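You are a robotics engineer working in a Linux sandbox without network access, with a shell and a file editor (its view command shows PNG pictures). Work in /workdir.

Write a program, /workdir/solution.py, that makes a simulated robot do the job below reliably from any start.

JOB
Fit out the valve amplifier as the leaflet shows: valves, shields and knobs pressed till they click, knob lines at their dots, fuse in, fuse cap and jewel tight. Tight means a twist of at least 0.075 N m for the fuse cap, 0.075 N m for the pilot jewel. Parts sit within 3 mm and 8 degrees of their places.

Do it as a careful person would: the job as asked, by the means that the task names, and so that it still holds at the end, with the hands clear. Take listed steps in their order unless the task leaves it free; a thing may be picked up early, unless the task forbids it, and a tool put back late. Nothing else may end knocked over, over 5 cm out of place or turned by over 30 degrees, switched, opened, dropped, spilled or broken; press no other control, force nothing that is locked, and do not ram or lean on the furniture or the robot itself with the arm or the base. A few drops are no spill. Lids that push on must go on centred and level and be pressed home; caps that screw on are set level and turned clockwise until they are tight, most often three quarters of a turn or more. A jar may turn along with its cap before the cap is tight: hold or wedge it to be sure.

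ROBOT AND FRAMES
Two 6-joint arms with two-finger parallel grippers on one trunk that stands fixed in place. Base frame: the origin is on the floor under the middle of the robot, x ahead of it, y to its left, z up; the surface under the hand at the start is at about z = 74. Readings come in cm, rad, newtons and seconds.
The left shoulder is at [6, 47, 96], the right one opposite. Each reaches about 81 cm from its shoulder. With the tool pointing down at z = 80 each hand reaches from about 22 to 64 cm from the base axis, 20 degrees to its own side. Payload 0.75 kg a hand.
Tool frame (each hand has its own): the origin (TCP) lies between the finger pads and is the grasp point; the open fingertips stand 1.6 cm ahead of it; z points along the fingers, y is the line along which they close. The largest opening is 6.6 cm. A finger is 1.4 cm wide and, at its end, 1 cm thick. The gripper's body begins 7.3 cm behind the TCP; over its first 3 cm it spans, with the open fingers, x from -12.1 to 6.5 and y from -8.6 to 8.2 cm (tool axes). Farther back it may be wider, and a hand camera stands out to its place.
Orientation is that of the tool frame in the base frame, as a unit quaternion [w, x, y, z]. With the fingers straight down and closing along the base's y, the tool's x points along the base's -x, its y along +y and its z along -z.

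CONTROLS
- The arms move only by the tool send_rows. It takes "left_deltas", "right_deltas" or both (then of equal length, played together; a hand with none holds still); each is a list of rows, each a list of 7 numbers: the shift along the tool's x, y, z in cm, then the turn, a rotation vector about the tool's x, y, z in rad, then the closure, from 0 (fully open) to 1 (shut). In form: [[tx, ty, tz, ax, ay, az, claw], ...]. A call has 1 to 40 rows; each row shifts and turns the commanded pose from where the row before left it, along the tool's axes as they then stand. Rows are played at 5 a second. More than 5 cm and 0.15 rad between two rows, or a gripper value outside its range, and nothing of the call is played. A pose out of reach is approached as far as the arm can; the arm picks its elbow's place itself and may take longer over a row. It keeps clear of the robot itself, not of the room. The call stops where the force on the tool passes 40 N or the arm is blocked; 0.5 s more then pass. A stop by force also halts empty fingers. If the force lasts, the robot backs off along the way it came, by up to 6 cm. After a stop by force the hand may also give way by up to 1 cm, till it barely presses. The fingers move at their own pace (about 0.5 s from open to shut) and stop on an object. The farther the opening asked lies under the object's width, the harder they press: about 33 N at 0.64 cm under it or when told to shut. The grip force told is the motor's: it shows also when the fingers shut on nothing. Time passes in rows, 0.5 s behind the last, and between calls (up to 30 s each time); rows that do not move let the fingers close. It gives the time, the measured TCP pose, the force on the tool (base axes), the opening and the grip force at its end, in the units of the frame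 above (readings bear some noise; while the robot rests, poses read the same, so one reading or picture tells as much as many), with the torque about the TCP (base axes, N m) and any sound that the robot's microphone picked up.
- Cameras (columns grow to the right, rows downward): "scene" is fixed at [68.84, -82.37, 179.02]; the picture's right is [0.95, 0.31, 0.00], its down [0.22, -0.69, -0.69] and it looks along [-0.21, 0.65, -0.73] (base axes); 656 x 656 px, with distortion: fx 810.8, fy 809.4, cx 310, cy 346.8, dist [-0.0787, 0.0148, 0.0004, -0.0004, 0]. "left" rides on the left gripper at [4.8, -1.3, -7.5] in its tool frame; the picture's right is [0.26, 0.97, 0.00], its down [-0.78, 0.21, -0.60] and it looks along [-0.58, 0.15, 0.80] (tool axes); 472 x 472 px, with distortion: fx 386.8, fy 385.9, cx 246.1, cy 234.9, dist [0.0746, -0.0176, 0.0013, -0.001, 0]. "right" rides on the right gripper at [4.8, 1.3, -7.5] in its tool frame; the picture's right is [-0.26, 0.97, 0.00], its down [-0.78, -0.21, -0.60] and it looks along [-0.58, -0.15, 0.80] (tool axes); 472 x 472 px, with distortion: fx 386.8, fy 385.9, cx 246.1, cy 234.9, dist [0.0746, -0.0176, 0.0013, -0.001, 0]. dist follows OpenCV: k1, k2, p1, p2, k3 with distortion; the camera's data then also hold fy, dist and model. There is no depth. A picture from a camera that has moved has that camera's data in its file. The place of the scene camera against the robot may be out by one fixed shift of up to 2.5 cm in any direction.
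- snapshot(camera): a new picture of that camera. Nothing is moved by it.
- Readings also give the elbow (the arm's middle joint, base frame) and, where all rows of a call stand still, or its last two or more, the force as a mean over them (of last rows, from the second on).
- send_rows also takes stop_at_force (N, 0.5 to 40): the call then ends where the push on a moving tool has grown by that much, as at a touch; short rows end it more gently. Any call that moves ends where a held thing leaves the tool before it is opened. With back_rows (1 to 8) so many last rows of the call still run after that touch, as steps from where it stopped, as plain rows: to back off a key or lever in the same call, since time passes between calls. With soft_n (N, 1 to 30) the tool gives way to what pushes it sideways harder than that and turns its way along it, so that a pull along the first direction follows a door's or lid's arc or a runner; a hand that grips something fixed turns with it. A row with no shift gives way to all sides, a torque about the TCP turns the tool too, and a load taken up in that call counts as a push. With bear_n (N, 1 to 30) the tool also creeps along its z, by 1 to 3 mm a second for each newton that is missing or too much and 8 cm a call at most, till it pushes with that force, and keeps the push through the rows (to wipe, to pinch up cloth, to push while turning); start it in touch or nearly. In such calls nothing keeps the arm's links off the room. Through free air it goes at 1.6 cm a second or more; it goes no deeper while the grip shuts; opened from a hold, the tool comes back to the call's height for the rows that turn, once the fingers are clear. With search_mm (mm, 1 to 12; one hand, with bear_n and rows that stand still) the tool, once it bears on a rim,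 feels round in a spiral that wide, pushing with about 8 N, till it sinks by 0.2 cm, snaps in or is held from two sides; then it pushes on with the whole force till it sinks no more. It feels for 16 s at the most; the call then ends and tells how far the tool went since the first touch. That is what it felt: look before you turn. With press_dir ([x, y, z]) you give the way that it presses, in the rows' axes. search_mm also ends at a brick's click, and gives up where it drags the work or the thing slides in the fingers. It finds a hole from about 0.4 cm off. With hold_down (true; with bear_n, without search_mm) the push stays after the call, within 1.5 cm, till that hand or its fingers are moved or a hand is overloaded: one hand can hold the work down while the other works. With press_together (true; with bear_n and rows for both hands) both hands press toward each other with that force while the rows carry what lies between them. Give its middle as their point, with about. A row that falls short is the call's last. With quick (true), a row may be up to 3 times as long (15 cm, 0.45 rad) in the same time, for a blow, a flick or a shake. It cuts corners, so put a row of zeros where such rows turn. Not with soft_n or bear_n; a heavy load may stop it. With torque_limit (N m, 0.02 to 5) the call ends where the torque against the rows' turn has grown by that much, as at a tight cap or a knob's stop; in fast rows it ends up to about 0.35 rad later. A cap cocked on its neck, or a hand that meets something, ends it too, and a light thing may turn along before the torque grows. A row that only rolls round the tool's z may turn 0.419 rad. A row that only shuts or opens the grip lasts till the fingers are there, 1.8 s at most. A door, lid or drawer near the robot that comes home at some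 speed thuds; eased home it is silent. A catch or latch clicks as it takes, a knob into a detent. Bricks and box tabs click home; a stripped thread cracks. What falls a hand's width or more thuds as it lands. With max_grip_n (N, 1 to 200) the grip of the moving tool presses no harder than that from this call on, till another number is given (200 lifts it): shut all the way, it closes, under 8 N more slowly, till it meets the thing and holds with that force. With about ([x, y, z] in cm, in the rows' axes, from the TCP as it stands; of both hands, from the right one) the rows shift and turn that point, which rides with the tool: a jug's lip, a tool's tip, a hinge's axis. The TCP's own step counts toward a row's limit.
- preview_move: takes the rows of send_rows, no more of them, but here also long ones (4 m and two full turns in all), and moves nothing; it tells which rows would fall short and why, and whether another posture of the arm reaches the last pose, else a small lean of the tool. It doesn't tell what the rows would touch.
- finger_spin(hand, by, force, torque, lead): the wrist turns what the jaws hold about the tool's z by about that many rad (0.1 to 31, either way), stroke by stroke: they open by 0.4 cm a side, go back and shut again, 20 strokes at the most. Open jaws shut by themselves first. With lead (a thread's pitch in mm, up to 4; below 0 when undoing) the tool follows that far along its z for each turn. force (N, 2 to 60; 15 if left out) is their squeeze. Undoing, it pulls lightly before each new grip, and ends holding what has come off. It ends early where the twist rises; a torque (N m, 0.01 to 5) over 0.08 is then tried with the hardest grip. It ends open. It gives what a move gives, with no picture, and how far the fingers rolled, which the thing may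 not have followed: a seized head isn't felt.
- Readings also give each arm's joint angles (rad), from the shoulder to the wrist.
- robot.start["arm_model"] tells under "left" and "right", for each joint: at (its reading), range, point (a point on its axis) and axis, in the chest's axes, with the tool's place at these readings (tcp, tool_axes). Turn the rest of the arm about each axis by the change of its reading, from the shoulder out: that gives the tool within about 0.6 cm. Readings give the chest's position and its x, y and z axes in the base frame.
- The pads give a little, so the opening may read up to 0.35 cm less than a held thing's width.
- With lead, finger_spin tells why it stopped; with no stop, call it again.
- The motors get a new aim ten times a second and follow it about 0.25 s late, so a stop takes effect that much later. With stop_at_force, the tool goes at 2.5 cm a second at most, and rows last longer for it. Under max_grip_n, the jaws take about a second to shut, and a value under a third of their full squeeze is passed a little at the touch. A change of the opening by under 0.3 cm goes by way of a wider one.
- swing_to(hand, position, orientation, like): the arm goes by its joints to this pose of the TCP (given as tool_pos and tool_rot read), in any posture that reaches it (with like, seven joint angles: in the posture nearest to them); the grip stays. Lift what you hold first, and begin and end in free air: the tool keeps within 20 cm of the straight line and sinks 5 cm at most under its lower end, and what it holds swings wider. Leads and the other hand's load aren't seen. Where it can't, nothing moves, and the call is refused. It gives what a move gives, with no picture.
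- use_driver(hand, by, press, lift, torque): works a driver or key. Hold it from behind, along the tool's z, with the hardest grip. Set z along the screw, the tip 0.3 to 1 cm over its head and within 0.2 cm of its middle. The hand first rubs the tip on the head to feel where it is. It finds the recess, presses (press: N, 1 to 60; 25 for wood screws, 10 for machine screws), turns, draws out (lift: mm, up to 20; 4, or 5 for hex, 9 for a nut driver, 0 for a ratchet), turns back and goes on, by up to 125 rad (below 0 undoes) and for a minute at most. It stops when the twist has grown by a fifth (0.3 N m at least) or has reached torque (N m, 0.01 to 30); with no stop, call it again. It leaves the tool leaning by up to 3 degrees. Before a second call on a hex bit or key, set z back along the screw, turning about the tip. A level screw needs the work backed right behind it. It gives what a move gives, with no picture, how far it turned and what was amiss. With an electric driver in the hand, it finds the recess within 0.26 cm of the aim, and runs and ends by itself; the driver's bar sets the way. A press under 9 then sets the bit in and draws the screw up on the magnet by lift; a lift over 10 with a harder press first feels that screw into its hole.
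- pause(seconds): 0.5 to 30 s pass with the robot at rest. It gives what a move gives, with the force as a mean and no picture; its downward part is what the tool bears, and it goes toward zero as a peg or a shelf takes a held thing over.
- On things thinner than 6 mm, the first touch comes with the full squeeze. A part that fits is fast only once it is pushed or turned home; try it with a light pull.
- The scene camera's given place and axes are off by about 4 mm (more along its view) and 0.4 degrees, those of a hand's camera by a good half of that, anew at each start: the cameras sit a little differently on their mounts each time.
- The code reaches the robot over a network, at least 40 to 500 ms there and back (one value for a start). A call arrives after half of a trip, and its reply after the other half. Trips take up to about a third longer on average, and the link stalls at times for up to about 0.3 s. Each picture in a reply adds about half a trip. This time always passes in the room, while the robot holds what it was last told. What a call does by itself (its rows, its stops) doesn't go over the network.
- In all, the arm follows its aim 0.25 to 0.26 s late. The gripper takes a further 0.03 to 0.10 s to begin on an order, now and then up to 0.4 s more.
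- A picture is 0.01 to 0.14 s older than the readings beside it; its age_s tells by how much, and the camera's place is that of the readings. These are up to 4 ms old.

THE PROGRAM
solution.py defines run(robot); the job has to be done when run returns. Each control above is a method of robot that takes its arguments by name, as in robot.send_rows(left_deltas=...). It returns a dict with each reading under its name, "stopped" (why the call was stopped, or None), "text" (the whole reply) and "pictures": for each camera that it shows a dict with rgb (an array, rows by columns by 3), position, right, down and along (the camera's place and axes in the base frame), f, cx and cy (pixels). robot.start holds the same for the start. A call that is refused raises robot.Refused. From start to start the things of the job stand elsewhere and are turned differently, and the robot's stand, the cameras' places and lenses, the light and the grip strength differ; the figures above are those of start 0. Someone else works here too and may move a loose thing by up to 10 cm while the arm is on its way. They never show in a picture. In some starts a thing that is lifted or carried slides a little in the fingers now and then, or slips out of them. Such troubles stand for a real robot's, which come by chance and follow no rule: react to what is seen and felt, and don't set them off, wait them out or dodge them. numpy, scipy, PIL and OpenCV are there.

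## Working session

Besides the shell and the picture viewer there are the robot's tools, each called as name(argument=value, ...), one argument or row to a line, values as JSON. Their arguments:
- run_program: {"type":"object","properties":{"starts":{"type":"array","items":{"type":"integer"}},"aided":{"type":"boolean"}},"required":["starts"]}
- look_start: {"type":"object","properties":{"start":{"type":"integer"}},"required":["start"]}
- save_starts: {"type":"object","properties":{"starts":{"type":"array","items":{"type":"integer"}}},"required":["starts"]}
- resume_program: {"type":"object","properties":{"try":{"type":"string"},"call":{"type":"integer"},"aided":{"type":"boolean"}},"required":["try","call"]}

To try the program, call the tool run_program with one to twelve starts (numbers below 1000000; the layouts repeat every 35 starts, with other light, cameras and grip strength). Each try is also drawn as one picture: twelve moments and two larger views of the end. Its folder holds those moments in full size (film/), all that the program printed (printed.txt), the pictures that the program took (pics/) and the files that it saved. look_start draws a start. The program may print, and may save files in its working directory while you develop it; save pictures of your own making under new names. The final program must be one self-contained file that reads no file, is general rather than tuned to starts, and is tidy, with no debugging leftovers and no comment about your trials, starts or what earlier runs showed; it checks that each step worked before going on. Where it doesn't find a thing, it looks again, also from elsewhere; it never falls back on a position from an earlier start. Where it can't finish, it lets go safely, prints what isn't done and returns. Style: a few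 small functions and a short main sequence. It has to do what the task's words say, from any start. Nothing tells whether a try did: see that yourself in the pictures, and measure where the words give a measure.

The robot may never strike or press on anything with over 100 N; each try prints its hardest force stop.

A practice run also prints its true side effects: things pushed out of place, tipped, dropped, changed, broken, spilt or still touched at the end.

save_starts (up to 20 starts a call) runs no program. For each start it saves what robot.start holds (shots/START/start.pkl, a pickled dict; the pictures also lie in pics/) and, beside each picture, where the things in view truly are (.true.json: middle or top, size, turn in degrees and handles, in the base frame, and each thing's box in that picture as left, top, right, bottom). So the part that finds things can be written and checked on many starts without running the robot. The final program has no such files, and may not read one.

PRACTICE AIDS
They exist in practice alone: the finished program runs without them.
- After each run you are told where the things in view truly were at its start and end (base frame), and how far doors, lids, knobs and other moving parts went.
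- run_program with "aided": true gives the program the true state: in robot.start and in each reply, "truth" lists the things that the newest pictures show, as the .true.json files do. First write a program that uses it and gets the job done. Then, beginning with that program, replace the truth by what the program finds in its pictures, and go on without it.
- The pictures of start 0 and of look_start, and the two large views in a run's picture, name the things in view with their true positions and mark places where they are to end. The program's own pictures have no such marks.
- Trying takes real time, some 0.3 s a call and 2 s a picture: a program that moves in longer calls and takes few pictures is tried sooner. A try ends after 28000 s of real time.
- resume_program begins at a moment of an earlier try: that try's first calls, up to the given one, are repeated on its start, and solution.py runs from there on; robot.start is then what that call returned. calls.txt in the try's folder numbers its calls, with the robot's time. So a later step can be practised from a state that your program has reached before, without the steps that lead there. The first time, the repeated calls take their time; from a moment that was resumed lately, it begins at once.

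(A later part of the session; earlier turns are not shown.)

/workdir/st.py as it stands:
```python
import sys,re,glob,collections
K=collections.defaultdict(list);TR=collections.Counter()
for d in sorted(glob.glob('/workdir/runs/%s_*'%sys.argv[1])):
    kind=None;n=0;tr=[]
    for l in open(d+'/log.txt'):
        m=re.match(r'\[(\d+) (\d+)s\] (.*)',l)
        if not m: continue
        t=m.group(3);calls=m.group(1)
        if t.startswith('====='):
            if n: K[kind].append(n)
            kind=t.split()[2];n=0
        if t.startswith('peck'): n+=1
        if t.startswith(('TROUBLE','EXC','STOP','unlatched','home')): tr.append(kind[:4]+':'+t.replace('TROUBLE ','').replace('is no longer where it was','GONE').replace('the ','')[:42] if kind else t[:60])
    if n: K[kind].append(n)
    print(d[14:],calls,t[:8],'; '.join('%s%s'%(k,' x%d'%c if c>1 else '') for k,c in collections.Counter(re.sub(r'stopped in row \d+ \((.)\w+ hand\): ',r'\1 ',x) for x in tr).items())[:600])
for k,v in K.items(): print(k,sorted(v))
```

```bash
cd /workdir && export OMP_NUM_THREADS=1; python st.py 055; for s in 113 117 120 125; do echo == $s; grep -v '  f \| pic ' runs/055_start$s/log.txt | sed -n '/===== 10/,/===== 12/p' | grep 'twists\|TROUBLE\|STOP\|take\|chassis\|seen\|HEARD' | cut -c1-420; done; for r in runs/055_*; do echo $r; grep twists $r/log.txt | head -2 | awk '{s="";for(i=NF-5;i<=NF;i++)s=s" "$i;print NF-3,s}'; done
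```

```text
055_start107 1147 END 0 knob:knob is not where it was thought to be
055_start108 1457 END 0 
055_start112 1271 END 0 rect:rectifier gave no firm hold where it lay
055_start113 1393 END 0 jewe:STOP r held  x2; jewe:fingers came off jewel x3; jewe:STOP r held t
055_start115 1362 END 0 cap:cap is not where it was thought to be
055_start117 1701 END 0 rect:hand did not get to its place; rect:rectifier gave no firm hold where it lay; rect:no free way; powe:no free way; jewe:STOP r held  x2; jewe:fingers came off jewel x3; knob:knob is not where it was thought to be
055_start120 1645 END 0 powe:hand finds no room at power; jewe:STOP r held ; jewe:fingers came off jewel x3; jewe:STOP r held t
055_start124 1281 END 0 
055_start125 1636 END 0 powe:power is not where it was thought to be; fuse:no way was found to take fuse to its seat x3; fuse:fuse is not where it was thought to be; jewe:STOP r held  x3; jewe:fingers came off jewel x3; knob:knob did not go in x2
055_start126 1371 END 0 
055_start131 1153 END 0 
055_start136 1428 END 0 jewe:jewel is not where it was thought to be; knob:home knob snap
rectifier [1, 1, 1, 1, 1, 1, 1, 1, 1, 1, 1, 8]
power [1, 1, 1, 1, 1, 1, 1, 1, 1, 1, 1, 1, 1, 1, 1, 1, 1, 1, 1, 1, 1, 8, 8, 8]
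preamp [1, 1, 1, 1, 1, 1, 1, 1, 1, 1, 1, 1, 1, 1, 1, 1, 1, 1, 1, 1, 1, 1, 1, 1, 1, 1, 1, 1, 1, 1, 1, 1, 1, 1, 1, 1]
shield [1, 1, 1, 1, 1, 1, 1, 1, 1, 1, 1, 1, 1, 1, 2, 2, 2, 2, 2, 2, 2, 2, 3, 3, 3, 3, 3, 4, 4, 4, 4, 4, 4, 7, 7, 8]
fuse [1, 1, 1, 1, 1, 1, 2, 3, 3, 5, 7, 8]
cap [1, 1, 2, 2, 2, 2, 3, 5, 6, 6, 9, 11]
jewel [1, 1, 1, 1, 1, 1, 1, 2, 2, 3, 3, 5]
knob [1, 1, 1, 1, 1, 1, 1, 1, 1, 1, 1, 1, 1, 1, 1, 1, 1, 1, 1, 1, 1, 1, 1, 1, 1, 1, 1, 1, 1, 1, 1, 1, 1, 1, 1, 1, 1, 1, 1, 1, 1, 1, 1, 1, 1, 1, 1, 1, 1, 1, 1, 1, 2, 2, 2, 2, 2, 2, 3, 7]
== 113
[833 101s] take right 22 y90 2 [-1.  0.  1.]
[936 102s] twists 60:2/1/0 60:3/0/-1 60:1/1/-0 59:1/1/0 59:-5/1/-1 59:11/1/-0 60:4/1/-1 60:10/1/-1 59:3/1/-0 59:5/0/-1 60:12/0/-0 59:16/0/-1 59:-3/1/0 59:6/0/-1 60:3/1/-1 59:15/1/0 59:17/0/-1 58:29/1/-1 58:23/1/-1 58:31/1/-0 58:31/1/-0
[941 102s] chassis [-0.5 -0.2  0. ]
[1002 107s] take right 0 y90 5 [-1.  0. -0.]
[1102 107s] STOP stopped in row 12 (right hand): the held thing left the tool; the commanded pose is now the measured one
[1103 107s] twists 60:1/1/0 60:-2/1/-0 60:-9/2/-1 60:-6/1/1 60:0/2/1 60:-3/1/-2 60:-6/1/1 60:-10/1/1 60:-3/0/-0 60:-5/1/1 60:1/1/1 60:0/1/-1 60:-8/1/-0 60:6/1/1 60:-1/1/0 60:-1/1/0 60:7/1/-0
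[1103 107s] TROUBLE the fingers came off the jewel
[1110 108s] chassis [-0.9 -1.9  0.7]
[1114 108s] seen 0.46 [7, 3]
[1117 108s] take right 0 y345 7 [ 1. -1.  0.]
[1130 108s] twists 59:9/1/-1
[1130 108s] TROUBLE the fingers came off the jewel
[1132 108s] STOP stopped in row 2 (right hand): the held thing left the tool; the commanded pose is now the measured one
[1138 109s] chassis [-0.2  0.2 -0. ]
[1144 109s] seen 0.42 [15, 3]
[1148 110s] take right 0 y15 15 [ 0. -0.  0.]
[1156 110s] STOP stopped in row 15 (right hand): the held thing left the tool; the commanded pose is now the measured one
[1157 110s] TROUBLE the fingers came off the jewel
[1164 110s] chassis [-0.5 -0.3  0.1]
[1168 110s] seen 0.42 [16, 5]
[1171 111s] take right 15 y45 6 [ 0. -0.  0.]
[1186 111s] twists 59:13/1/-2 59:18/1/-1 58:18/0/-1
[1191 111s] chassis [ 0.  -0.3  0. ]
== 117
[1091 164s] take right 22 y90 2 [-0.  1.  1.]
[1195 165s] twists 59:6/1/-0 59:6/1/-0 59:0/1/0 59:9/0/-0 60:2/1/-0 59:3/0/-0 59:5/0/-0 59:3/1/-0 59:17/0/0 59:7/1/-1 59:3/0/-0 59:-1/0/-1 60:6/0/-0 59:-7/0/-0 59:6/0/-1 60:6/1/-1 58:34/1/0 58:32/1/-0 58:30/1/-1 59:33/1/-1 58:36/1/0
[1200 165s] chassis [ 0.2 -0.2 -0.1]
[1242 169s] take right 0 y90 4 [-0.  1.  0.]
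[1348 170s] STOP stopped in row 16 (right hand): the held thing left the tool; the commanded pose is now the measured one
[1349 170s] twists 60:3/1/-0 59:19/1/1 59:7/1/-1 59:3/1/-0 60:6/1/-1 60:5/1/-0 60:3/1/-1 59:5/2/1 59:15/2/-1 60:-3/1/0 59:11/1/-0 60:5/0/-1 60:1/1/-1 60:3/1/-1 60:11/1/-1 59:-1/1/-1 59:20/1/-1
[1349 170s] TROUBLE the fingers came off the jewel
[1356 170s] chassis [-1.  -1.7  0.9]
[1360 171s] seen 0.48 [8, 3]
[1363 171s] take right 0 y150 3 [-1.  1.  0.]
[1368 171s] TROUBLE the fingers came off the jewel
[1375 171s] chassis [-0.  -0.6  0.2]
[1379 172s] seen 0.45 [5, 15]
[1382 172s] take right 0 y0 13 [-0. -0.  0.]
[1387 172s] STOP stopped in row 12 (right hand): the held thing left the tool; the commanded pose is now the measured one
[1388 172s] TROUBLE the fingers came off the jewel
[1395 172s] chassis [-0.2 -0.2  0. ]
[1399 173s] seen 0.46 [16, 4]
[1402 173s] take right 22 y45 6 [0. 0. 1.]
[1423 173s] twists 59:13/1/-1 58:29/1/-1 59:13/1/-0 59:15/1/-2
[1428 174s] chassis [-0.2 -0.2  0. ]
== 120
[1093 189s] take right 22 y90 2 [-1. -1. -1.]
[1193 190s] twists 59:4/1/-0 59:0/1/-1 59:0/1/-0 59:-6/1/-1 59:0/1/-0 59:24/1/-1 60:18/1/-1 59:1/1/-0 60:-3/1/-1 60:10/1/-0 59:8/1/-0 60:26/0/-0 59:8/1/0 59:10/1/-1 59:7/1/-1 59:-3/1/0 58:52/1/-0 58:32/1/-1 58:25/1/-1 58:29/1/1 58:34/1/-2
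[1198 190s] chassis [-0.9 -0.5  0. ]
[1239 195s] take right 0 y90 5 [-0. -1. -0.]
[1358 195s] STOP stopped in row 18 (right hand): the held thing left the tool; the commanded pose is now the measured one
[1359 195s] twists 60:0/1/0 60:-6/2/-2 60:2/1/0 60:-5/1/0 60:-4/1/-1 60:9/1/-1 60:4/1/0 60:0/1/-0 60:6/2/-1 60:9/1/1 60:2/1/-1 60:-4/1/0 60:3/1/-1 59:6/1/-0 60:-7/1/-1 60:-8/1/-1 59:15/1/-1 60:10/1/-2 60:16/1/-1
[1359 195s] TROUBLE the fingers came off the jewel
[1366 196s] chassis [-0.9 -1.5  0.5]
[1370 196s] seen 0.46 [7, 4]
[1373 196s] take right 0 y150 3 [-1. -2. -0.]
[1379 196s] TROUBLE the fingers came off the jewel
[1386 197s] chassis [-1.  -0.1  0.2]
[1390 197s] seen 0.44 [5, 15]
[1393 198s] take right 0 y0 14 [ 1. -1. -0.]
[1400 198s] TROUBLE the fingers came off the jewel
[1402 198s] STOP stopped in row 1 (right hand): the held thing left the tool; the commanded pose is now the measured one
[1408 198s] chassis [-0.6  0.1 -0.1]
[1412 198s] seen 0.44 [16, 3]
[1416 199s] take right 22 y30 8 [ 0. -0. -0.]
[1429 199s] twists 59:21/1/-0 59:20/1/0
[1434 199s] chassis [-0.5  0.   0. ]
== 125
[834 162s] take right 22 y90 3 [-1.  0.  0.]
[931 163s] twists 59:15/0/0 59:15/0/0 59:12/1/-0 60:22/1/-0 59:13/1/-0 59:5/1/-1 60:15/0/-0 60:22/1/-0 59:12/1/-0 59:20/1/1 59:25/0/-1 59:24/1/-0 59:20/1/0 59:16/1/-0 60:13/1/0 59:13/1/-0 59:19/0/0 58:39/1/-1 58:40/1/-0 58:33/1/-1 58:41/1/-1
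[936 163s] chassis [-0.2  0.   0.1]
[984 168s] take right 0 y90 5 [-1.  0. -0.]
[1095 169s] STOP stopped in row 13 (right hand): the held thing left the tool; the commanded pose is now the measured one
[1096 169s] twists 59:6/1/-1 59:8/1/-1 59:9/1/1 59:11/1/-0 59:13/2/-2 59:5/1/-1 60:5/1/-1 60:8/1/-1 59:11/1/0 59:6/1/1 60:4/0/-0 60:5/1/0 59:11/2/-2 59:6/1/-1 59:9/1/0 59:8/1/0 59:18/1/-1
[1096 169s] TROUBLE the fingers came off the jewel
[1103 169s] chassis [-0.6 -1.6  0.7]
[1107 170s] seen 0.49 [8, 3]
[1110 170s] take right 0 y150 3 [-1. -0.  0.]
[1114 170s] STOP stopped in row 15 (right hand): the held thing left the tool; the commanded pose is now the measured one
[1115 170s] TROUBLE the fingers came off the jewel
[1122 170s] chassis [-0.1 -1.1  0.4]
[1126 171s] seen 0.46 [4, 15]
[1129 171s] take right 0 y0 13 [ 0. -1. -0.]
[1136 171s] STOP stopped in row 14 (right hand): the held thing left the tool; the commanded pose is now the measured one
[1137 171s] TROUBLE the fingers came off the jewel
[1144 171s] chassis [-0.2  0.  -0. ]
[1148 172s] seen 0.47 [16, 6]
[1151 172s] take right 15 y45 6 [ 0. -0.  0.]
[1175 173s] twists 58:30/1/-0 58:26/1/1 58:15/1/-1 58:28/1/-1
[1180 173s] chassis [ 0.2 -0.   0. ]
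runs/055_start107
21  59:-5/0/-0 59:12/0/-1 58:45/0/-0 58:38/1/-1 58:31/1/-0 58:44/1/-0
21  60:3/1/-1 59:21/2/1 58:30/1/-0 59:26/1/0 59:32/1/0 59:3/1/-0
runs/055_start108
21  60:3/1/-1 59:47/1/-1 59:32/1/0 58:44/0/0 58:44/1/1 58:40/1/0
21  60:-2/0/-0 58:34/0/-1 58:28/0/-1 58:36/1/-0 59:23/1/-1 58:28/1/-0
runs/055_start112
21  59:16/1/-0 58:38/0/-1 58:31/1/0 58:30/0/-0 58:30/1/-1 59:35/1/-1
21  60:16/1/-0 58:21/1/0 59:18/0/-1 59:23/1/-2 59:24/0/-1 59:29/1/-0
runs/055_start113
21  59:15/1/0 59:17/0/-1 58:29/1/-1 58:23/1/-1 58:31/1/-0 58:31/1/-0
17  60:0/1/-1 60:-8/1/-0 60:6/1/1 60:-1/1/0 60:-1/1/0 60:7/1/-0
runs/055_start115
21  59:10/1/0 59:10/1/-0 58:35/1/-0 58:38/1/0 58:40/1/-0 58:41/1/-1
21  59:1/1/0 58:27/1/0 58:36/1/-0 59:25/1/-1 58:32/1/1 59:25/0/-1
runs/055_start117
21  60:6/1/-1 58:34/1/0 58:32/1/-0 58:30/1/-1 59:33/1/-1 58:36/1/0
17  60:5/0/-1 60:1/1/-1 60:3/1/-1 60:11/1/-1 59:-1/1/-1 59:20/1/-1
runs/055_start120
21  59:-3/1/0 58:52/1/-0 58:32/1/-1 58:25/1/-1 58:29/1/1 58:34/1/-2
19  59:6/1/-0 60:-7/1/-1 60:-8/1/-1 59:15/1/-1 60:10/1/-2 60:16/1/-1
runs/055_start124
21  59:24/1/0 58:27/0/-0 59:28/1/0 58:19/1/0 59:27/1/-0 58:27/1/-0
21  60:3/1/-0 59:23/1/-2 59:15/1/-2 58:21/1/-1 59:16/0/-2 59:18/1/-2
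runs/055_start125
21  59:13/1/-0 59:19/0/0 58:39/1/-1 58:40/1/-0 58:33/1/-1 58:41/1/-1
17  60:5/1/0 59:11/2/-2 59:6/1/-1 59:9/1/0 59:8/1/0 59:18/1/-1
runs/055_start126
21  59:19/1/0 58:51/0/0 58:57/1/-1 59:60/1/-0 58:60/0/0 59:71/1/-1
21  59:-3/2/-2 58:12/1/-0 59:15/1/-1 59:19/1/-1 59:10/1/-2 59:10/1/-1
runs/055_start131
21  59:0/0/-0 59:57/1/-1 59:35/1/-2 59:32/1/0 59:60/1/-1 58:32/1/0
21  59:-1/0/0 58:18/1/-0 58:17/1/-0 59:15/0/-1 59:16/0/-0 58:12/1/-1
runs/055_start136
21  60:25/0/1 59:28/1/-1 59:41/1/1 59:38/1/0 59:0/1/-0 59:19/1/-1
21  59:8/1/1 59:15/1/-1 58:16/1/-1 58:26/0/-1 58:19/1/-1 58:20/2/-3
```

```bash
cd /workdir && export OMP_NUM_THREADS=1; grep -v ' pic ' runs/055_start113/log.txt | sed -n '/===== 0/,/===== 3/p' | cut -c1-130; grep -n 'pop\|unlatched' runs/055_start113/log.txt | cut -c1-100
```

```text
[60 19s] ===== 0 rectifier
[60 24s] route 7.0 l38/6.3>r22/6.3
[65 24s] locate 0.24 0.1 None
[65 24s] kind -0.09
[69 25s] locate 0.27 0.1 None
[69 25s] kind -0.06
[73 25s] sight 0.46 lead 0.00 [-0.  1. -2.] None
[78 25s] grip 2.8 skew 0 [0. 1. 0.] [-0. -0. -0.]
[80 25s] down [  4. -12.   0.] lean 0
[83 26s] hold 0.39/0.39 [-0. -2. -2.] None L3
[86 28s] hold 0.40/0.40 [-0.  0. -0.] None L0
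[91 28s]   f 0.0 [ 1.1 -2.1  0.6] F [-1. -1.  6.] 
[92 28s]   f 3.0 [ 1.3 -2.1  0.6] F [ 2. -6.  7.] 
[95 30s] route 3.5 r22/6.3
[101 30s] locate 0.38 0.1 None
[101 30s] kind 0.02
[104 31s] sight 0.44 lead 0.00 [-0. -0. -2.] None
[108 31s] grip 2.8 skew 0 [-0. -0. -0.] [-1.  0.  0.]
[113 32s] hold 0.43/0.43 [-1.  0.  1.] None L0
[116 33s] hold 0.42/0.42 [-0.  0. -0.] None L0
[124 34s]   f 0.0 [-1.7 -1.1 10.5] F [-10.  -7.   1.] 
[125 34s]   f 0.0 [-1.7 -1.1 10.5] F [-12.  -8.   0.] 
[126 34s]   f 3.0 [-1.1 -0.8  9.8] F [8. 5. 7.] 
[127 34s]   f 6.0 [-2.  -1.9  7.9] F [8. 4. 8.] 
[128 34s]   f 6.0 [-2.3 -1.9  6.3] F [-2. -2.  6.] 
[129 34s]   f 6.0 [-2.3 -1.9  6.1] F [2. 1. 8.] 
[130 34s]   f 9.0 [-2.9 -2.2  5.2] F [ 1. -0.  9.] 
[131 34s] HEARD snap
[131 34s]   f 12.0 [-4.2 -3.7  1.2] F [ 8.  4. 12.] snap
[132 34s] peck 0 -4,-4,1 snap
[134 34s] CHECKPOINT s0
[134 34s] ===== 1 power
[134 38s] route 6.9 l0/6.2>r38/4.2
[140 38s] locate 0.48 0.0 None
[144 39s] sight 0.31 lead 0.00 [-0.  0.  1.] None
[148 39s] grip 2.81 skew 0 [-0. -0. -0.] [0. 0. 0.]
[150 39s] down [-20.   0.  -2.] lean 0
[153 40s] hold 0.34/0.34 [ 0.  0. -0.] None L0
[156 41s] hold 0.34/0.34 [ 0.  0. -0.] None L0
[161 41s]   f 0.0 [ 0.8 -1.2  2.6] F [-2.  2. 11.] 
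[162 41s]   f 3.0 [ 1.  -1.4  2.6] F [-3.  5. 10.] 
[165 42s] route 4.4 r38/4.2
[173 42s] locate 0.47 0.1 None
[177 42s] sight 0.34 lead 0.00 [-1.  0. -1.] None
[182 42s] grip 2.79 skew 0 [-1. -0. -0.] [-1. -1.  0.]
[188 43s] hold 0.36/0.36 [-2. -1. -1.] None L0
[191 45s] hold 0.36/0.36 [ 0. -0.  0.] None L0
[199 45s]   f 0.0 [ 0.3 -0.4 12.4] F [-3. -1.  4.] 
[200 45s]   f 3.0 [ 0.3 -0.5 11. ] F [-13.  -6.   4.] 
[201 45s]   f 3.0 [ 0.4 -0.5 10.7] F [-10.  -4.   5.] 
[202 45s]   f 6.0 [ 0.4 -0.4  8. ] F [-17.  -4.   6.] 
[203 45s]   f 6.0 [ 0.5 -0.4  7.9] F [-14.  -4.   9.] 
[204 45s]   f 9.0 [ 0.4 -0.4  6.2] F [ 8.  4. 14.] 
[205 45s]   f 9.0 [ 0.3 -0.5  4.9] F [ 7.  5. 12.] 
[206 45s]   f 9.0 [ 0.4 -0.7  4.1] F [ 9.  4. 13.] 
[207 45s] HEARD snap
[207 45s]   f 12.0 [ 0.2 -1.6  3. ] F [ 8.  7. 16.] snap
[208 45s] peck 0 0,-2,3 snap
[210 45s] CHECKPOINT s1
[210 45s] ===== 2 power
[210 47s] route 10.9 l68/5.2L>r-52/6.2
[216 48s] locate 0.43 0.1 None
[220 48s] sight 0.36 lead 0.00 [-2.  1. -1.] None
[225 48s] grip 2.78 skew 1 [-1. -1. -1.] [ 0. -0.  0.]
[227 48s] down [-23.   2.  -0.] lean 0
[231 50s] hold 0.40/0.40 [-0.  0. -2.] None L0
[234 53s] hold 0.41/0.41 [-0. -0. -0.] None L0
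[240 53s]   f 0.0 [-0.1 -0.6  2.5] F [-5.  7.  8.] 
[241 53s]   f 3.0 [ 0.  -0.7  2.5] F [-4.  7. 10.] 
[244 53s] route 5.7 r-52/6.2
[250 55s] locate 0.48 0.6 None
[254 55s] sight 0.45 lead 0.00 [-1.  1.  1.] None
[258 55s] grip 2.79 skew 0 [-1. -0. -1.] [-0.  0.  0.]
[264 57s] hold 0.33/0.33 [ 0. -0. -1.] None L6
[267 58s] hold 0.36/0.36 [-0.  1. -0.] None L3
[274 58s]   f 0.0 [ 0.3 -0.2 12.5] F [-6.  0.  4.] 
[275 58s]   f 3.0 [ 0.2 -0.7 11.4] F [-2. -1.  4.] 
[276 58s]   f 3.0 [ 0.2 -0.6 11.1] F [-11.  -3.   5.] 
[277 58s]   f 6.0 [-0.4 -2.   7.8] F [5. 2. 8.] 
[278 58s]   f 6.0 [-0.4 -1.9  7.6] F [-2. -0. 10.] 
[279 58s]   f 9.0 [-0.8 -2.7  6.2] F [ 5.  3. 13.] 
[280 58s] HEARD snap
[280 58s]   f 9.0 [-1.2 -3.6  3.7] F [ 4.  2. 12.] snap
[281 58s] peck 0 -1,-4,4 snap
[283 58s] CHECKPOINT s2
[283 58s] ===== 3 preamp
```

```bash
cd /workdir && wc -l src/*.py && cat src/k_seat.py
```

```text
   132 src/a_geom.py
   228 src/b_rig.py
   168 src/c_arm.py
    78 src/d_shape.py
   111 src/e_world.py
   123 src/f_move.py
    90 src/g_see.py
   290 src/h_find.py
   181 src/i_plan.py
   233 src/j_hand.py
   237 src/k_seat.py
   155 src/m_main.py
  2026 total


# ---------------------------------------------------------------- fitting the parts

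PUSHES = {'rectifier': (9, 21), 'power': (9, 21), 'preamp': (12, 21), 'shield': (3, 15), 'knob': (6, 15)}  # N
COVERED = {'shield': 5.6, 'cap': 2.15}  # how high above its seat a part passes the top of the one that it covers
SPOTS = grid(*[np.arange(-14, 15) * 0.035] * 2, [0])  # where a seat may be, about where it is thought to be
THREAD, TIGHT = 17, 0.17  # strokes that a thread is long; a torque, in N m, that is beyond the joints' friction


def entry_pose(world, arm, seat):
    """How the held part goes on: a knob with its line toward its dot, a screw ready for its first stroke."""
    grasp = best_grasp(world, arm, arm.part, world.seat(seat), arm.hold, True, off_line(ANGLES) * (seat.kind == 'knob'))
    return world.seat(seat) @ grasp @ arm.hold @ turn('z', STROKE / 2 * (seat.kind in SCREWED))


def stroke(arm, axis, tool, start, end, force=0.0):
    """Turn a tool pose about an upright axis from one angle to another; False if the hand was stopped."""
    angles = np.linspace(start, end, 2 + int(abs(end - start) / 0.1))[1:]
    return arm.follow(arm.joints(axis @ turn('z', angles) @ inv(axis) @ tool) + arm.push(force), 1.5, not force)


def thread_caught(arm, axis):
    """Give a cap its first stroke and try it with a light pull."""
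    start = arm.pose
    stroke(arm, axis, start, 0.0, -STROKE, 3.0)
    aim, height = arm.aim, arm.pose[2, 3]
    arm.send([arm.joints(shift(z=0.4) @ arm.pose) + arm.lag(arm.q, -1.0 * (np.arange(6) == 1)) - arm.push(3.0)], 2)
    caught = arm.pose[2, 3] - height < 0.42 and arm.holding
    LOG('pull %.2f' % (arm.pose[2, 3] - height))  #DBG
    if caught:
        return arm.send([aim]) or True
    stroke(arm, axis, shift(z=0.4) @ start, -STROKE, 0.0)
    return False


def gone_in(world, arm, seat, depth):
    """Whether the held part, which has sunk so far under the rim, is in its seat."""
    if seat.kind in SCREWED:
        return depth > 0.2 and thread_caught(arm, world.seat(seat))
    return depth > 1.2 if seat.kind == 'fuse' else arm.clicked


def first_odds(arm, spread):
    """How likely the seat is at each spot; a hold is least sure along the camera's line of sight."""
    ray = unit((arm.pose @ (arm.hold - arm.rig.eye(arm.hand)))[:3, 3])
    return np.exp(-((SPOTS ** 2).sum(1) - 0.6 * (SPOTS @ ray) ** 2) / spread ** 2)


def peck(world, arm, seat, tool, odds):
    """Set the part on its seat's rim, each time at the likeliest spot left, till it goes in or meets something else."""
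    rim, clicks = seat.rim - seat.foot, arm.clicks
    scale, count = (1.8, 7) if seat.kind in BIG else (1.0, 18)  # a wide chamfer allows few and wide steps
    drift, height, landings = np.zeros(3), rim, []
    for k in range(count):
        spot = scale * SPOTS[(np.exp(-(norm(SPOTS - SPOTS[:, None], axis=-1) / 0.09) ** 2) @ odds).argmax()] - drift
        aim, top = shift(*spot) @ tool, max(rim, height) if k else COVERED.get(seat.kind, rim)
        if k:
            arm.line(shift(z=top + 0.5 - height) @ arm.pose, 0.6)
        arm.reach(shift(z=top + 0.3) @ aim, 0.06, 0.6)
        if top > rim + 2:
            arm.reach(shift(z=rim + 0.3) @ aim, 0.06, 0.6)
        x, y, height = lower(arm, aim, rim, *PUSHES.get(seat.kind, (3, 3)))
        LOG('peck', k, '%.0f,%.0f,%.0f' % (10 * (spot[0] + x), 10 * (spot[1] + y), 10 * height), arm.heard)  #DBG
        if gone_in(world, arm, seat, max([rim] + [h for h in landings if h < rim + 0.6]) - height):
            return True
        if not arm.holding or arm.clicks < clicks or np.hypot(x, y) > 0.6 or not (
                -0.45 < height - rim < (1.6 if seat.kind == 'cap' else 0.6)):
            break
        odds *= 1 - 0.85 * np.exp(-(norm(SPOTS - (spot + [x, y, 0]) / scale, axis=1) / 0.08) ** 2)
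        drift, landings = 0.7 * drift + 0.3 * np.clip([x, y, 0], -0.2, 0.2), landings + [height]
    return False


def insert(world, arm, seat):
    """Bring the held part over its seat and push it in, with a new look at its hold whenever it won't go."""
    part, clicks, arm.heard = arm.part, arm.clicks, ''
    clear = COVERED.get(seat.kind, seat.rim - seat.foot)
    for spread in (0.18, 0.26, 0.34):
        tool = hover(world, arm, lambda: entry_pose(world, arm, seat), clear + 1.3)
        if peck(world, arm, seat, tool, first_odds(arm, spread)):
            part.pose, part.seat, world.failures = world.seat(seat), seat, []
            return let_go(arm)
        arm.line(shift(z=clear + 1.0 + arm.miss(tool)[2]) @ arm.pose, 0.6)
        if seat.kind in SCREWED and not (arm.holding and -arm.miss(tool)[2] > clear + 0.25):
            part.pose, part.seat = world.seat(seat), seat
            raise Trouble(f'the {part.kind} stayed behind, perhaps on its thread')
        if arm.clicks < clicks:
            break
        arm.views = []
    raise Trouble(f'the {part.kind} did not go in')


def take_hold(world, part):
    """Bring the open hand that suits best about a seated part; gives that arm, the part's pose and the tool's."""
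    holds = all_holds(part.kind)
    holds = holds[holds[:, 2, 2] < -0.35]
    costs = np.array([grasp_costs(world, arm, part, part.pose, holds, True, True) for arm in world.arms.values()])
    rolls = np.array([arm.joints(part.pose @ YAWS @ inv(holds)[:, None])[..., 5] for arm in world.arms.values()])
    costs = costs + maximum_filter1d(costs + 50 * (abs(rolls) > ROLL), 3, mode='wrap').clip(max=50)
    if costs.min() == np.inf:
        raise Trouble(f'the hand finds no room at the seated {part.kind}')
    hand, hold, yaw = np.unravel_index(costs.argmin(), costs.shape)
    arm, tool = list(world.arms.values())[hand], part.pose @ YAWS[yaw] @ inv(holds[hold])
    travel(world, arm, tool @ shift(z=-BACK), open_width(part, True))
    view = arm.look()
    drift = arm.pose @ arm.rig.eye(arm.hand) @ inv(view.pose)
    LOG('take', arm.hand, '%d y%d' % (np.arccos(-tool[2, 2]) / DEG, yaw * 15), view.labels, (arm.miss(drift @ arm.pose) * 10).round())  #DBG
    close_in(arm, drift @ tool)
    arm.part, arm.hold, arm.heard = part, holds[hold], 'snap'
    return arm, drift @ part.pose, drift @ tool


def seize(arm, squeeze=200):
    """Shut the fingers on a seated part."""
    arm.grip(max_grip_n=squeeze)
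    if not arm.holding:
        raise Trouble(f'the fingers missed the {arm.part.kind}')


def twist(arm, axis, tool, angle, squeeze=200):
    """Grip a seated part and turn it by one stroke; gives the torque that it held against that."""
    arm.refresh()
    now = inv(axis) @ arm.pose @ inv(tool) @ axis
    stroke(arm, axis, tool, np.arctan2(now[1, 0], now[0, 0]), -angle / 2)
    arm.settle(axis @ turn('z', -angle / 2) @ inv(axis) @ tool)
    off = norm(arm.miss(axis @ turn('z', -angle / 2) @ inv(axis) @ tool))  #DBG
    seize(arm, squeeze)
    before=arm.pose  #DBG
    if not (stroke(arm, axis, tool, -angle / 2, angle / 2, 3.0) and arm.holding):
        raise Trouble(f'the fingers came off the {arm.part.kind}')
    torque = arm.reply[arm.hand + '_wrist_torque'][2]
    p1,o1,m1=arm.pose,arm.opening,arm.miss(axis @ turn('z', angle / 2) @ inv(axis) @ tool)  #DBG
    if arm.part.kind == 'knob' and not arm.clicked:
        press_again(arm, axis @ turn('z', angle / 2) @ inv(axis) @ tool)
    arm.grip(open_width(arm.part))
    W.tw.append('%d:%d%s/%.0f/%.0f' % (norm(gap(before, p1)[3:]) / DEG, 100*(torque - arm.reply[arm.hand + '_wrist_torque'][2]), '' if o1>1.5 else 'X', off*10, -m1[2]*10))  #DBG
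    return torque - arm.reply[arm.hand + '_wrist_torque'][2]


def press_again(arm, tool):
    """Seat a knob that has popped off its catch."""
    for lift in (0.0, 0.3, 0.5):
        arm.reach(shift(z=lift) @ tool)
        lower(arm, tool, 1.0, 15, 15)
        LOG('again', lift, arm.heard)  #DBG
        if arm.clicked:
            return
    arm.line(shift(z=LIFT) @ tool, 0.6)
    arm.part.seat = arm.part.pose = None
    raise Trouble('the knob came off')


def is_tight(torques):
    """Whether a cap has had the strokes that its thread takes and more, and now holds against the fingers."""
    return len(torques) >= THREAD + 4 and np.mean(torques[-4:]) > min(np.median(torques[:THREAD - 2]) + 0.06, TIGHT)


def tighten(world, part):
    """Screw a cap down, stroke by stroke, till it is tight."""
    arm, axis, tool = take_hold(world, part)
    for _ in range(max(THREAD - len(part.torques), 0) + 10):
        part.torques.append(twist(arm, axis, tool, -STROKE))
        if is_tight(part.torques):
            LOG('twists', *W.tw); W.tw = []  #DBG
            return let_go(arm)
    raise Trouble(f'the {part.kind} does not come tight')


def check_seated(world, part):
    """Make sure that a part which gives no click is in its seat; else it counts as lost."""
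    views = []
    for count in range(4):
        views += filter(None, [look_at(world, part.middle + UP, 17, views)])
        if count % 2 and views:
            score = max(fit(part.shape, shift(z=z) @ part.pose, views[-2:], part.pose, [0.06, 0.06, 0.08, 0, 0, 0],
                            world.solids(part))[1] for z in (0.0, -0.25 if part.kind == 'fuse' else 0.25))
            if part.kind == 'jewel':
                score += 0.3 * colours(part, views[-2:], world.solids(part), 1.7, 0.7)[2]
            LOG('seen %.2f' % score, [v.labels for v in views])  #DBG
            if score > {'fuse': 0.27, 'cap': 0.21, 'jewel': 0.31}[part.kind]:
                return
    lose(world, part, part.middle)
    raise Trouble(f'the {part.kind} is not in its seat')


def line_error(world, part):
    """How far the line of a seated knob points past its dot; a knob that isn't there counts as lost."""
    views = []
    for _ in range(3):
        views += filter(None, [look_at(world, part.middle, 18, views)])
        for view in views[-1:]:
            part.pose = world.seat(part.seat)
            pose, score = fit(part.shape, part.pose, [view], part.pose, [0.1, 0.1, 0.05, 0, 0, 0])
            line, clear = knob_line(view, pose)
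            LOG('dot %.0f %.2f %.2f' % (line / DEG, clear, score), view.labels, true_yaw(part))  #DBG
            if clear > 0.25:
                return line
    lose(world, part, part.middle)
    raise Trouble('the knob is not on its shaft')


def point_at_dot(world, part):
    """Turn a knob till its line is at its dot, making up for what the light grip slips."""
    line, gain = line_error(world, part), 1.0
    for _ in range(6):
        if abs(line) < 5 * DEG:
            return
        arm, axis, tool = take_hold(world, part)
        count = 1 + int(abs(line * gain) / (35 * DEG))
        for _ in range(count):
            twist(arm, axis, tool, -line * gain / count, 12)
        LOG('twists', *W.tw, arm.heard); W.tw = []  #DBG
        let_go(arm)
        before, line = line, line_error(world, part)
        gain = np.clip(gain / max(1 - line / before, 0.5), 0.8, 2.2)
    if abs(line) > 6.5 * DEG:
        raise Trouble('the knob does not point at its dot')


def unlatched(world):
    """How many of the parts that should click have been heard to pop out and not to snap in again."""
    return (sum(part.seat is not None and part.kind in PUSHES for part in world.parts)
            - sum(arm.clicks for arm in world.arms.values()))


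def press_home(world, point):
    """Press the seated parts nearest to a point, one by one, till the one that had popped out snaps in."""
    tops = {(part.seat.x, part.seat.y): part for seat in SEATS for part in [world.seated(seat)] if part and part.kind in PUSHES}
    for part in sorted(tops.values(), key=lambda part: norm((part.middle - point)[:2]))[:3]:
        if unlatched(world) > 0:
            arm, _, tool = take_hold(world, part)
            arm.heard, part.done = '', part.kind != 'knob'
            seize(arm)
            lower(arm, tool, 9.0, *PUSHES[part.kind])
            LOG('home', part.kind, arm.heard)  #DBG
            let_go(arm)
```

```bash
cd /workdir && cat src/m_main.py && cat fin.sh mk.sh mo.sh
```

```text
# ---------------------------------------------------------------- the job

def explore(world):
    """Calibrate both hands on the chassis, then find the rack, the leaflet and the loose parts."""
    views = find_chassis(world)[-1:] + calibrate(world, 'right', 5) + calibrate(world, 'left', 4)
    for x, y in ((-26, 14), (-30, 0), (-20, 20), (-26, -8)):
        views += filter(None, [look_at(world, (world.rig.chassis() @ shift(x, y, -4))[:3, 3], 30)])
    find_furniture(world, views)
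    spots = bench(world, 0.33)
    find_parts(world, survey(world, spots, 29, views), spots)
    LOG('found',dict(missing(world)),[(p.kind[:3],round(float(p.score),2)) for p in world.parts[-4:]]);save_state(world,'s')  #DBG


def check_chassis(world):
    """Find the chassis anew, since work on it may have shifted it."""
    rig, before = world.rig, world.rig.chassis()
    rig.spread[24:, 24:] += np.diag([0.6, 0.6, 0.04]) ** 2
    view = look_at(world, (before @ shift(-2, -4))[:3, 3], 25, (), ['right'], True)
    if not (view and view.labels):
        find_chassis(world)
    LOG('chassis', (gap(before, rig.chassis()) * [10, 10, 10, 57, 57, 57])[[0, 1, 5]].round(1))  #DBG
    for part in world.parts:
        if part.seat:
            part.pose = world.seat(part.seat)


def search(world):
    """Look for missing parts, first about the place where one was last seen and then everywhere."""
    spots, views = bench(world, 0.33, True), []
    if world.lost_at is not None:
        near = spots[norm((spots - world.lost_at)[:, :2], axis=1) < 13]
        views = survey(world, near, 24)
        if views:
            find_parts(world, views, near, 0.28)
    if missing(world):
        find_parts(world, survey(world, spots, 22, views), spots)
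    world.lost_at = None
    if missing(world):
        world.ghosts = []
    LOG('searched', dict(missing(world)), [(p.kind, round(p.score, 2), miss(world, p)) for p in world.parts[-2:]])  #DBG


def choose_part(world, seat):
    """The loose part that is easiest to get into a seat, with whatever stood in its way moved aside."""
    if not world.loose(seat.kind):
        raise Trouble(f'no loose {seat.kind} was found')
    part = min(world.loose(seat.kind), key=lambda part: pick_costs(world, part).min())
    for _ in range(3):
        other = blocker(world, part)
        move = other and plan_aside(world, other, part.middle)
        LOG('aside', other.kind, bool(move)) if other else 0  #DBG
        if not move:
            break
        if locate(world, move[0], other) < 1.0:
            pick(world, move[0], other, move[1])
            set_down(world, move[0], [move[2]])
    return part


def fetch(world, seat):
    """Get a part of the right kind into a seat, by way of other places and the other hand if need be."""
    part = choose_part(world, seat)
    part.tries += 1
    if part.tries > 3:
        doubt(world, part)
    for _ in range(7):
        cost, arm, hold, stop = plan(world, part, seat)
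        if locate(world, arm or world.arms['right'], part) > 0.8:
            continue
        if cost == np.inf:
            break
        upright_knob = stop is None and part.kind == 'knob' and part.pose[2, 2] > 0.5
        pick(world, arm, part, *knob_hold(world, arm, part, seat) if upright_knob else [hold])
        if stop is None:
            return insert(world, arm, seat)
        set_down(world, arm, [stop])
    raise Trouble(f'no way was found to take the {part.kind} to its seat')


def open_seats(world):
    return [seat for seat in SEATS if not (world.seated(seat) and world.seated(seat).done)]


def work_on(world, seat):
    """Fill a seat, see to it that no part has popped out by that, and turn the part if it needs turning."""
    if not world.seated(seat):
        if missing(world) and (world.lost_at is not None or not world.loose(seat.kind)):
            search(world)
        press_home(world, world.seat(seat)[:3, 3])
        fetch(world, seat)
    part = world.seated(seat)
    if seat.kind == 'fuse' or (seat.kind in SCREWED and world.failures):
        check_seated(world, part)
    if seat.kind in SCREWED:
        tighten(world, part)
        check_chassis(world)
    if seat.kind == 'knob':
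        point_at_dot(world, part)
    part.done = True
    press_home(world, part.middle)
    LOG('unlatched', unlatched(world)) if unlatched(world) else 0  #DBG
    world.arms['right'].clicks += unlatched(world)


def fit_out(world, mishaps):
    """Fill the open seats in the leaflet's order, starting afresh on one after a mishap."""
    for seat in SEATS:
        while seat in open_seats(world) and mishaps[seat] < (8 if world.seated(seat) else 14):
            try:
                if world.leaflet is None:
                    explore(world)
                elif world.failures:
                    empty_hands(world)
                    check_chassis(world)
                LOG('=====', SEATS.index(seat), seat.kind) if not world.failures else 0  #DBG
                work_on(world, seat)
                world.failures = []
                save_state(world, 's%d' % SEATS.index(seat))  #DBG
            except (Trouble, ValueError) as trouble:
                trace() if isinstance(trouble, ValueError) else 0  #DBG
                LOG('twists', *W.tw) if W.tw else 0; W.tw = []; LOG('TROUBLE', trouble)  #DBG
                if W.n > 2300: raise  #DBG
                mishaps[seat] += 1
                world.failures += [arm.pose for arm in world.arms.values()]
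                print(f'{trouble}; trying again')
        if not world.seated(seat):
            raise Trouble(f'the {seat.kind} could not be fitted')


def withdraw(world):
    """Put down whatever is still held and take both hands clear."""
    with suppress(Trouble):
        empty_hands(world)
    for arm in world.arms.values():
        with suppress(Trouble):
            go(world, arm, home_pose(arm.hand))


def run(robot):
    world, mishaps = World(robot), Counter()
    W.world = world  #DBG
    try:
        fit_out(world, mishaps)
        for part in world.parts:  # work on one knob may have turned its neighbour
            part.done &= part.kind != 'knob'
        fit_out(world, mishaps)
    except Exception as trouble:  # whatever went wrong, the hands still have to let go and get clear
        trace()  #DBG
        print(f'giving up: {trouble}')
    with suppress(robot.Refused):
        withdraw(world)
    for seat in open_seats(world):
        print(f'not done: the {seat.kind} at x {seat.x:.1f}, y {seat.y:.1f} on the chassis')
cat src/[a-y]_*.py | grep -v '#DBG' > solution.py
cat src/[a-y]_*.py x_dev.py $1 > solution.py
export OMP_NUM_THREADS=1; sh mk.sh $1; python mock.py $2 > /dev/null; mkdir -p runs/mock_1; cp /tmp/mock/log.txt runs/mock_1/; python lg.py mock_1 ${3:-odd} | cut -c1-${4:-400}
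```

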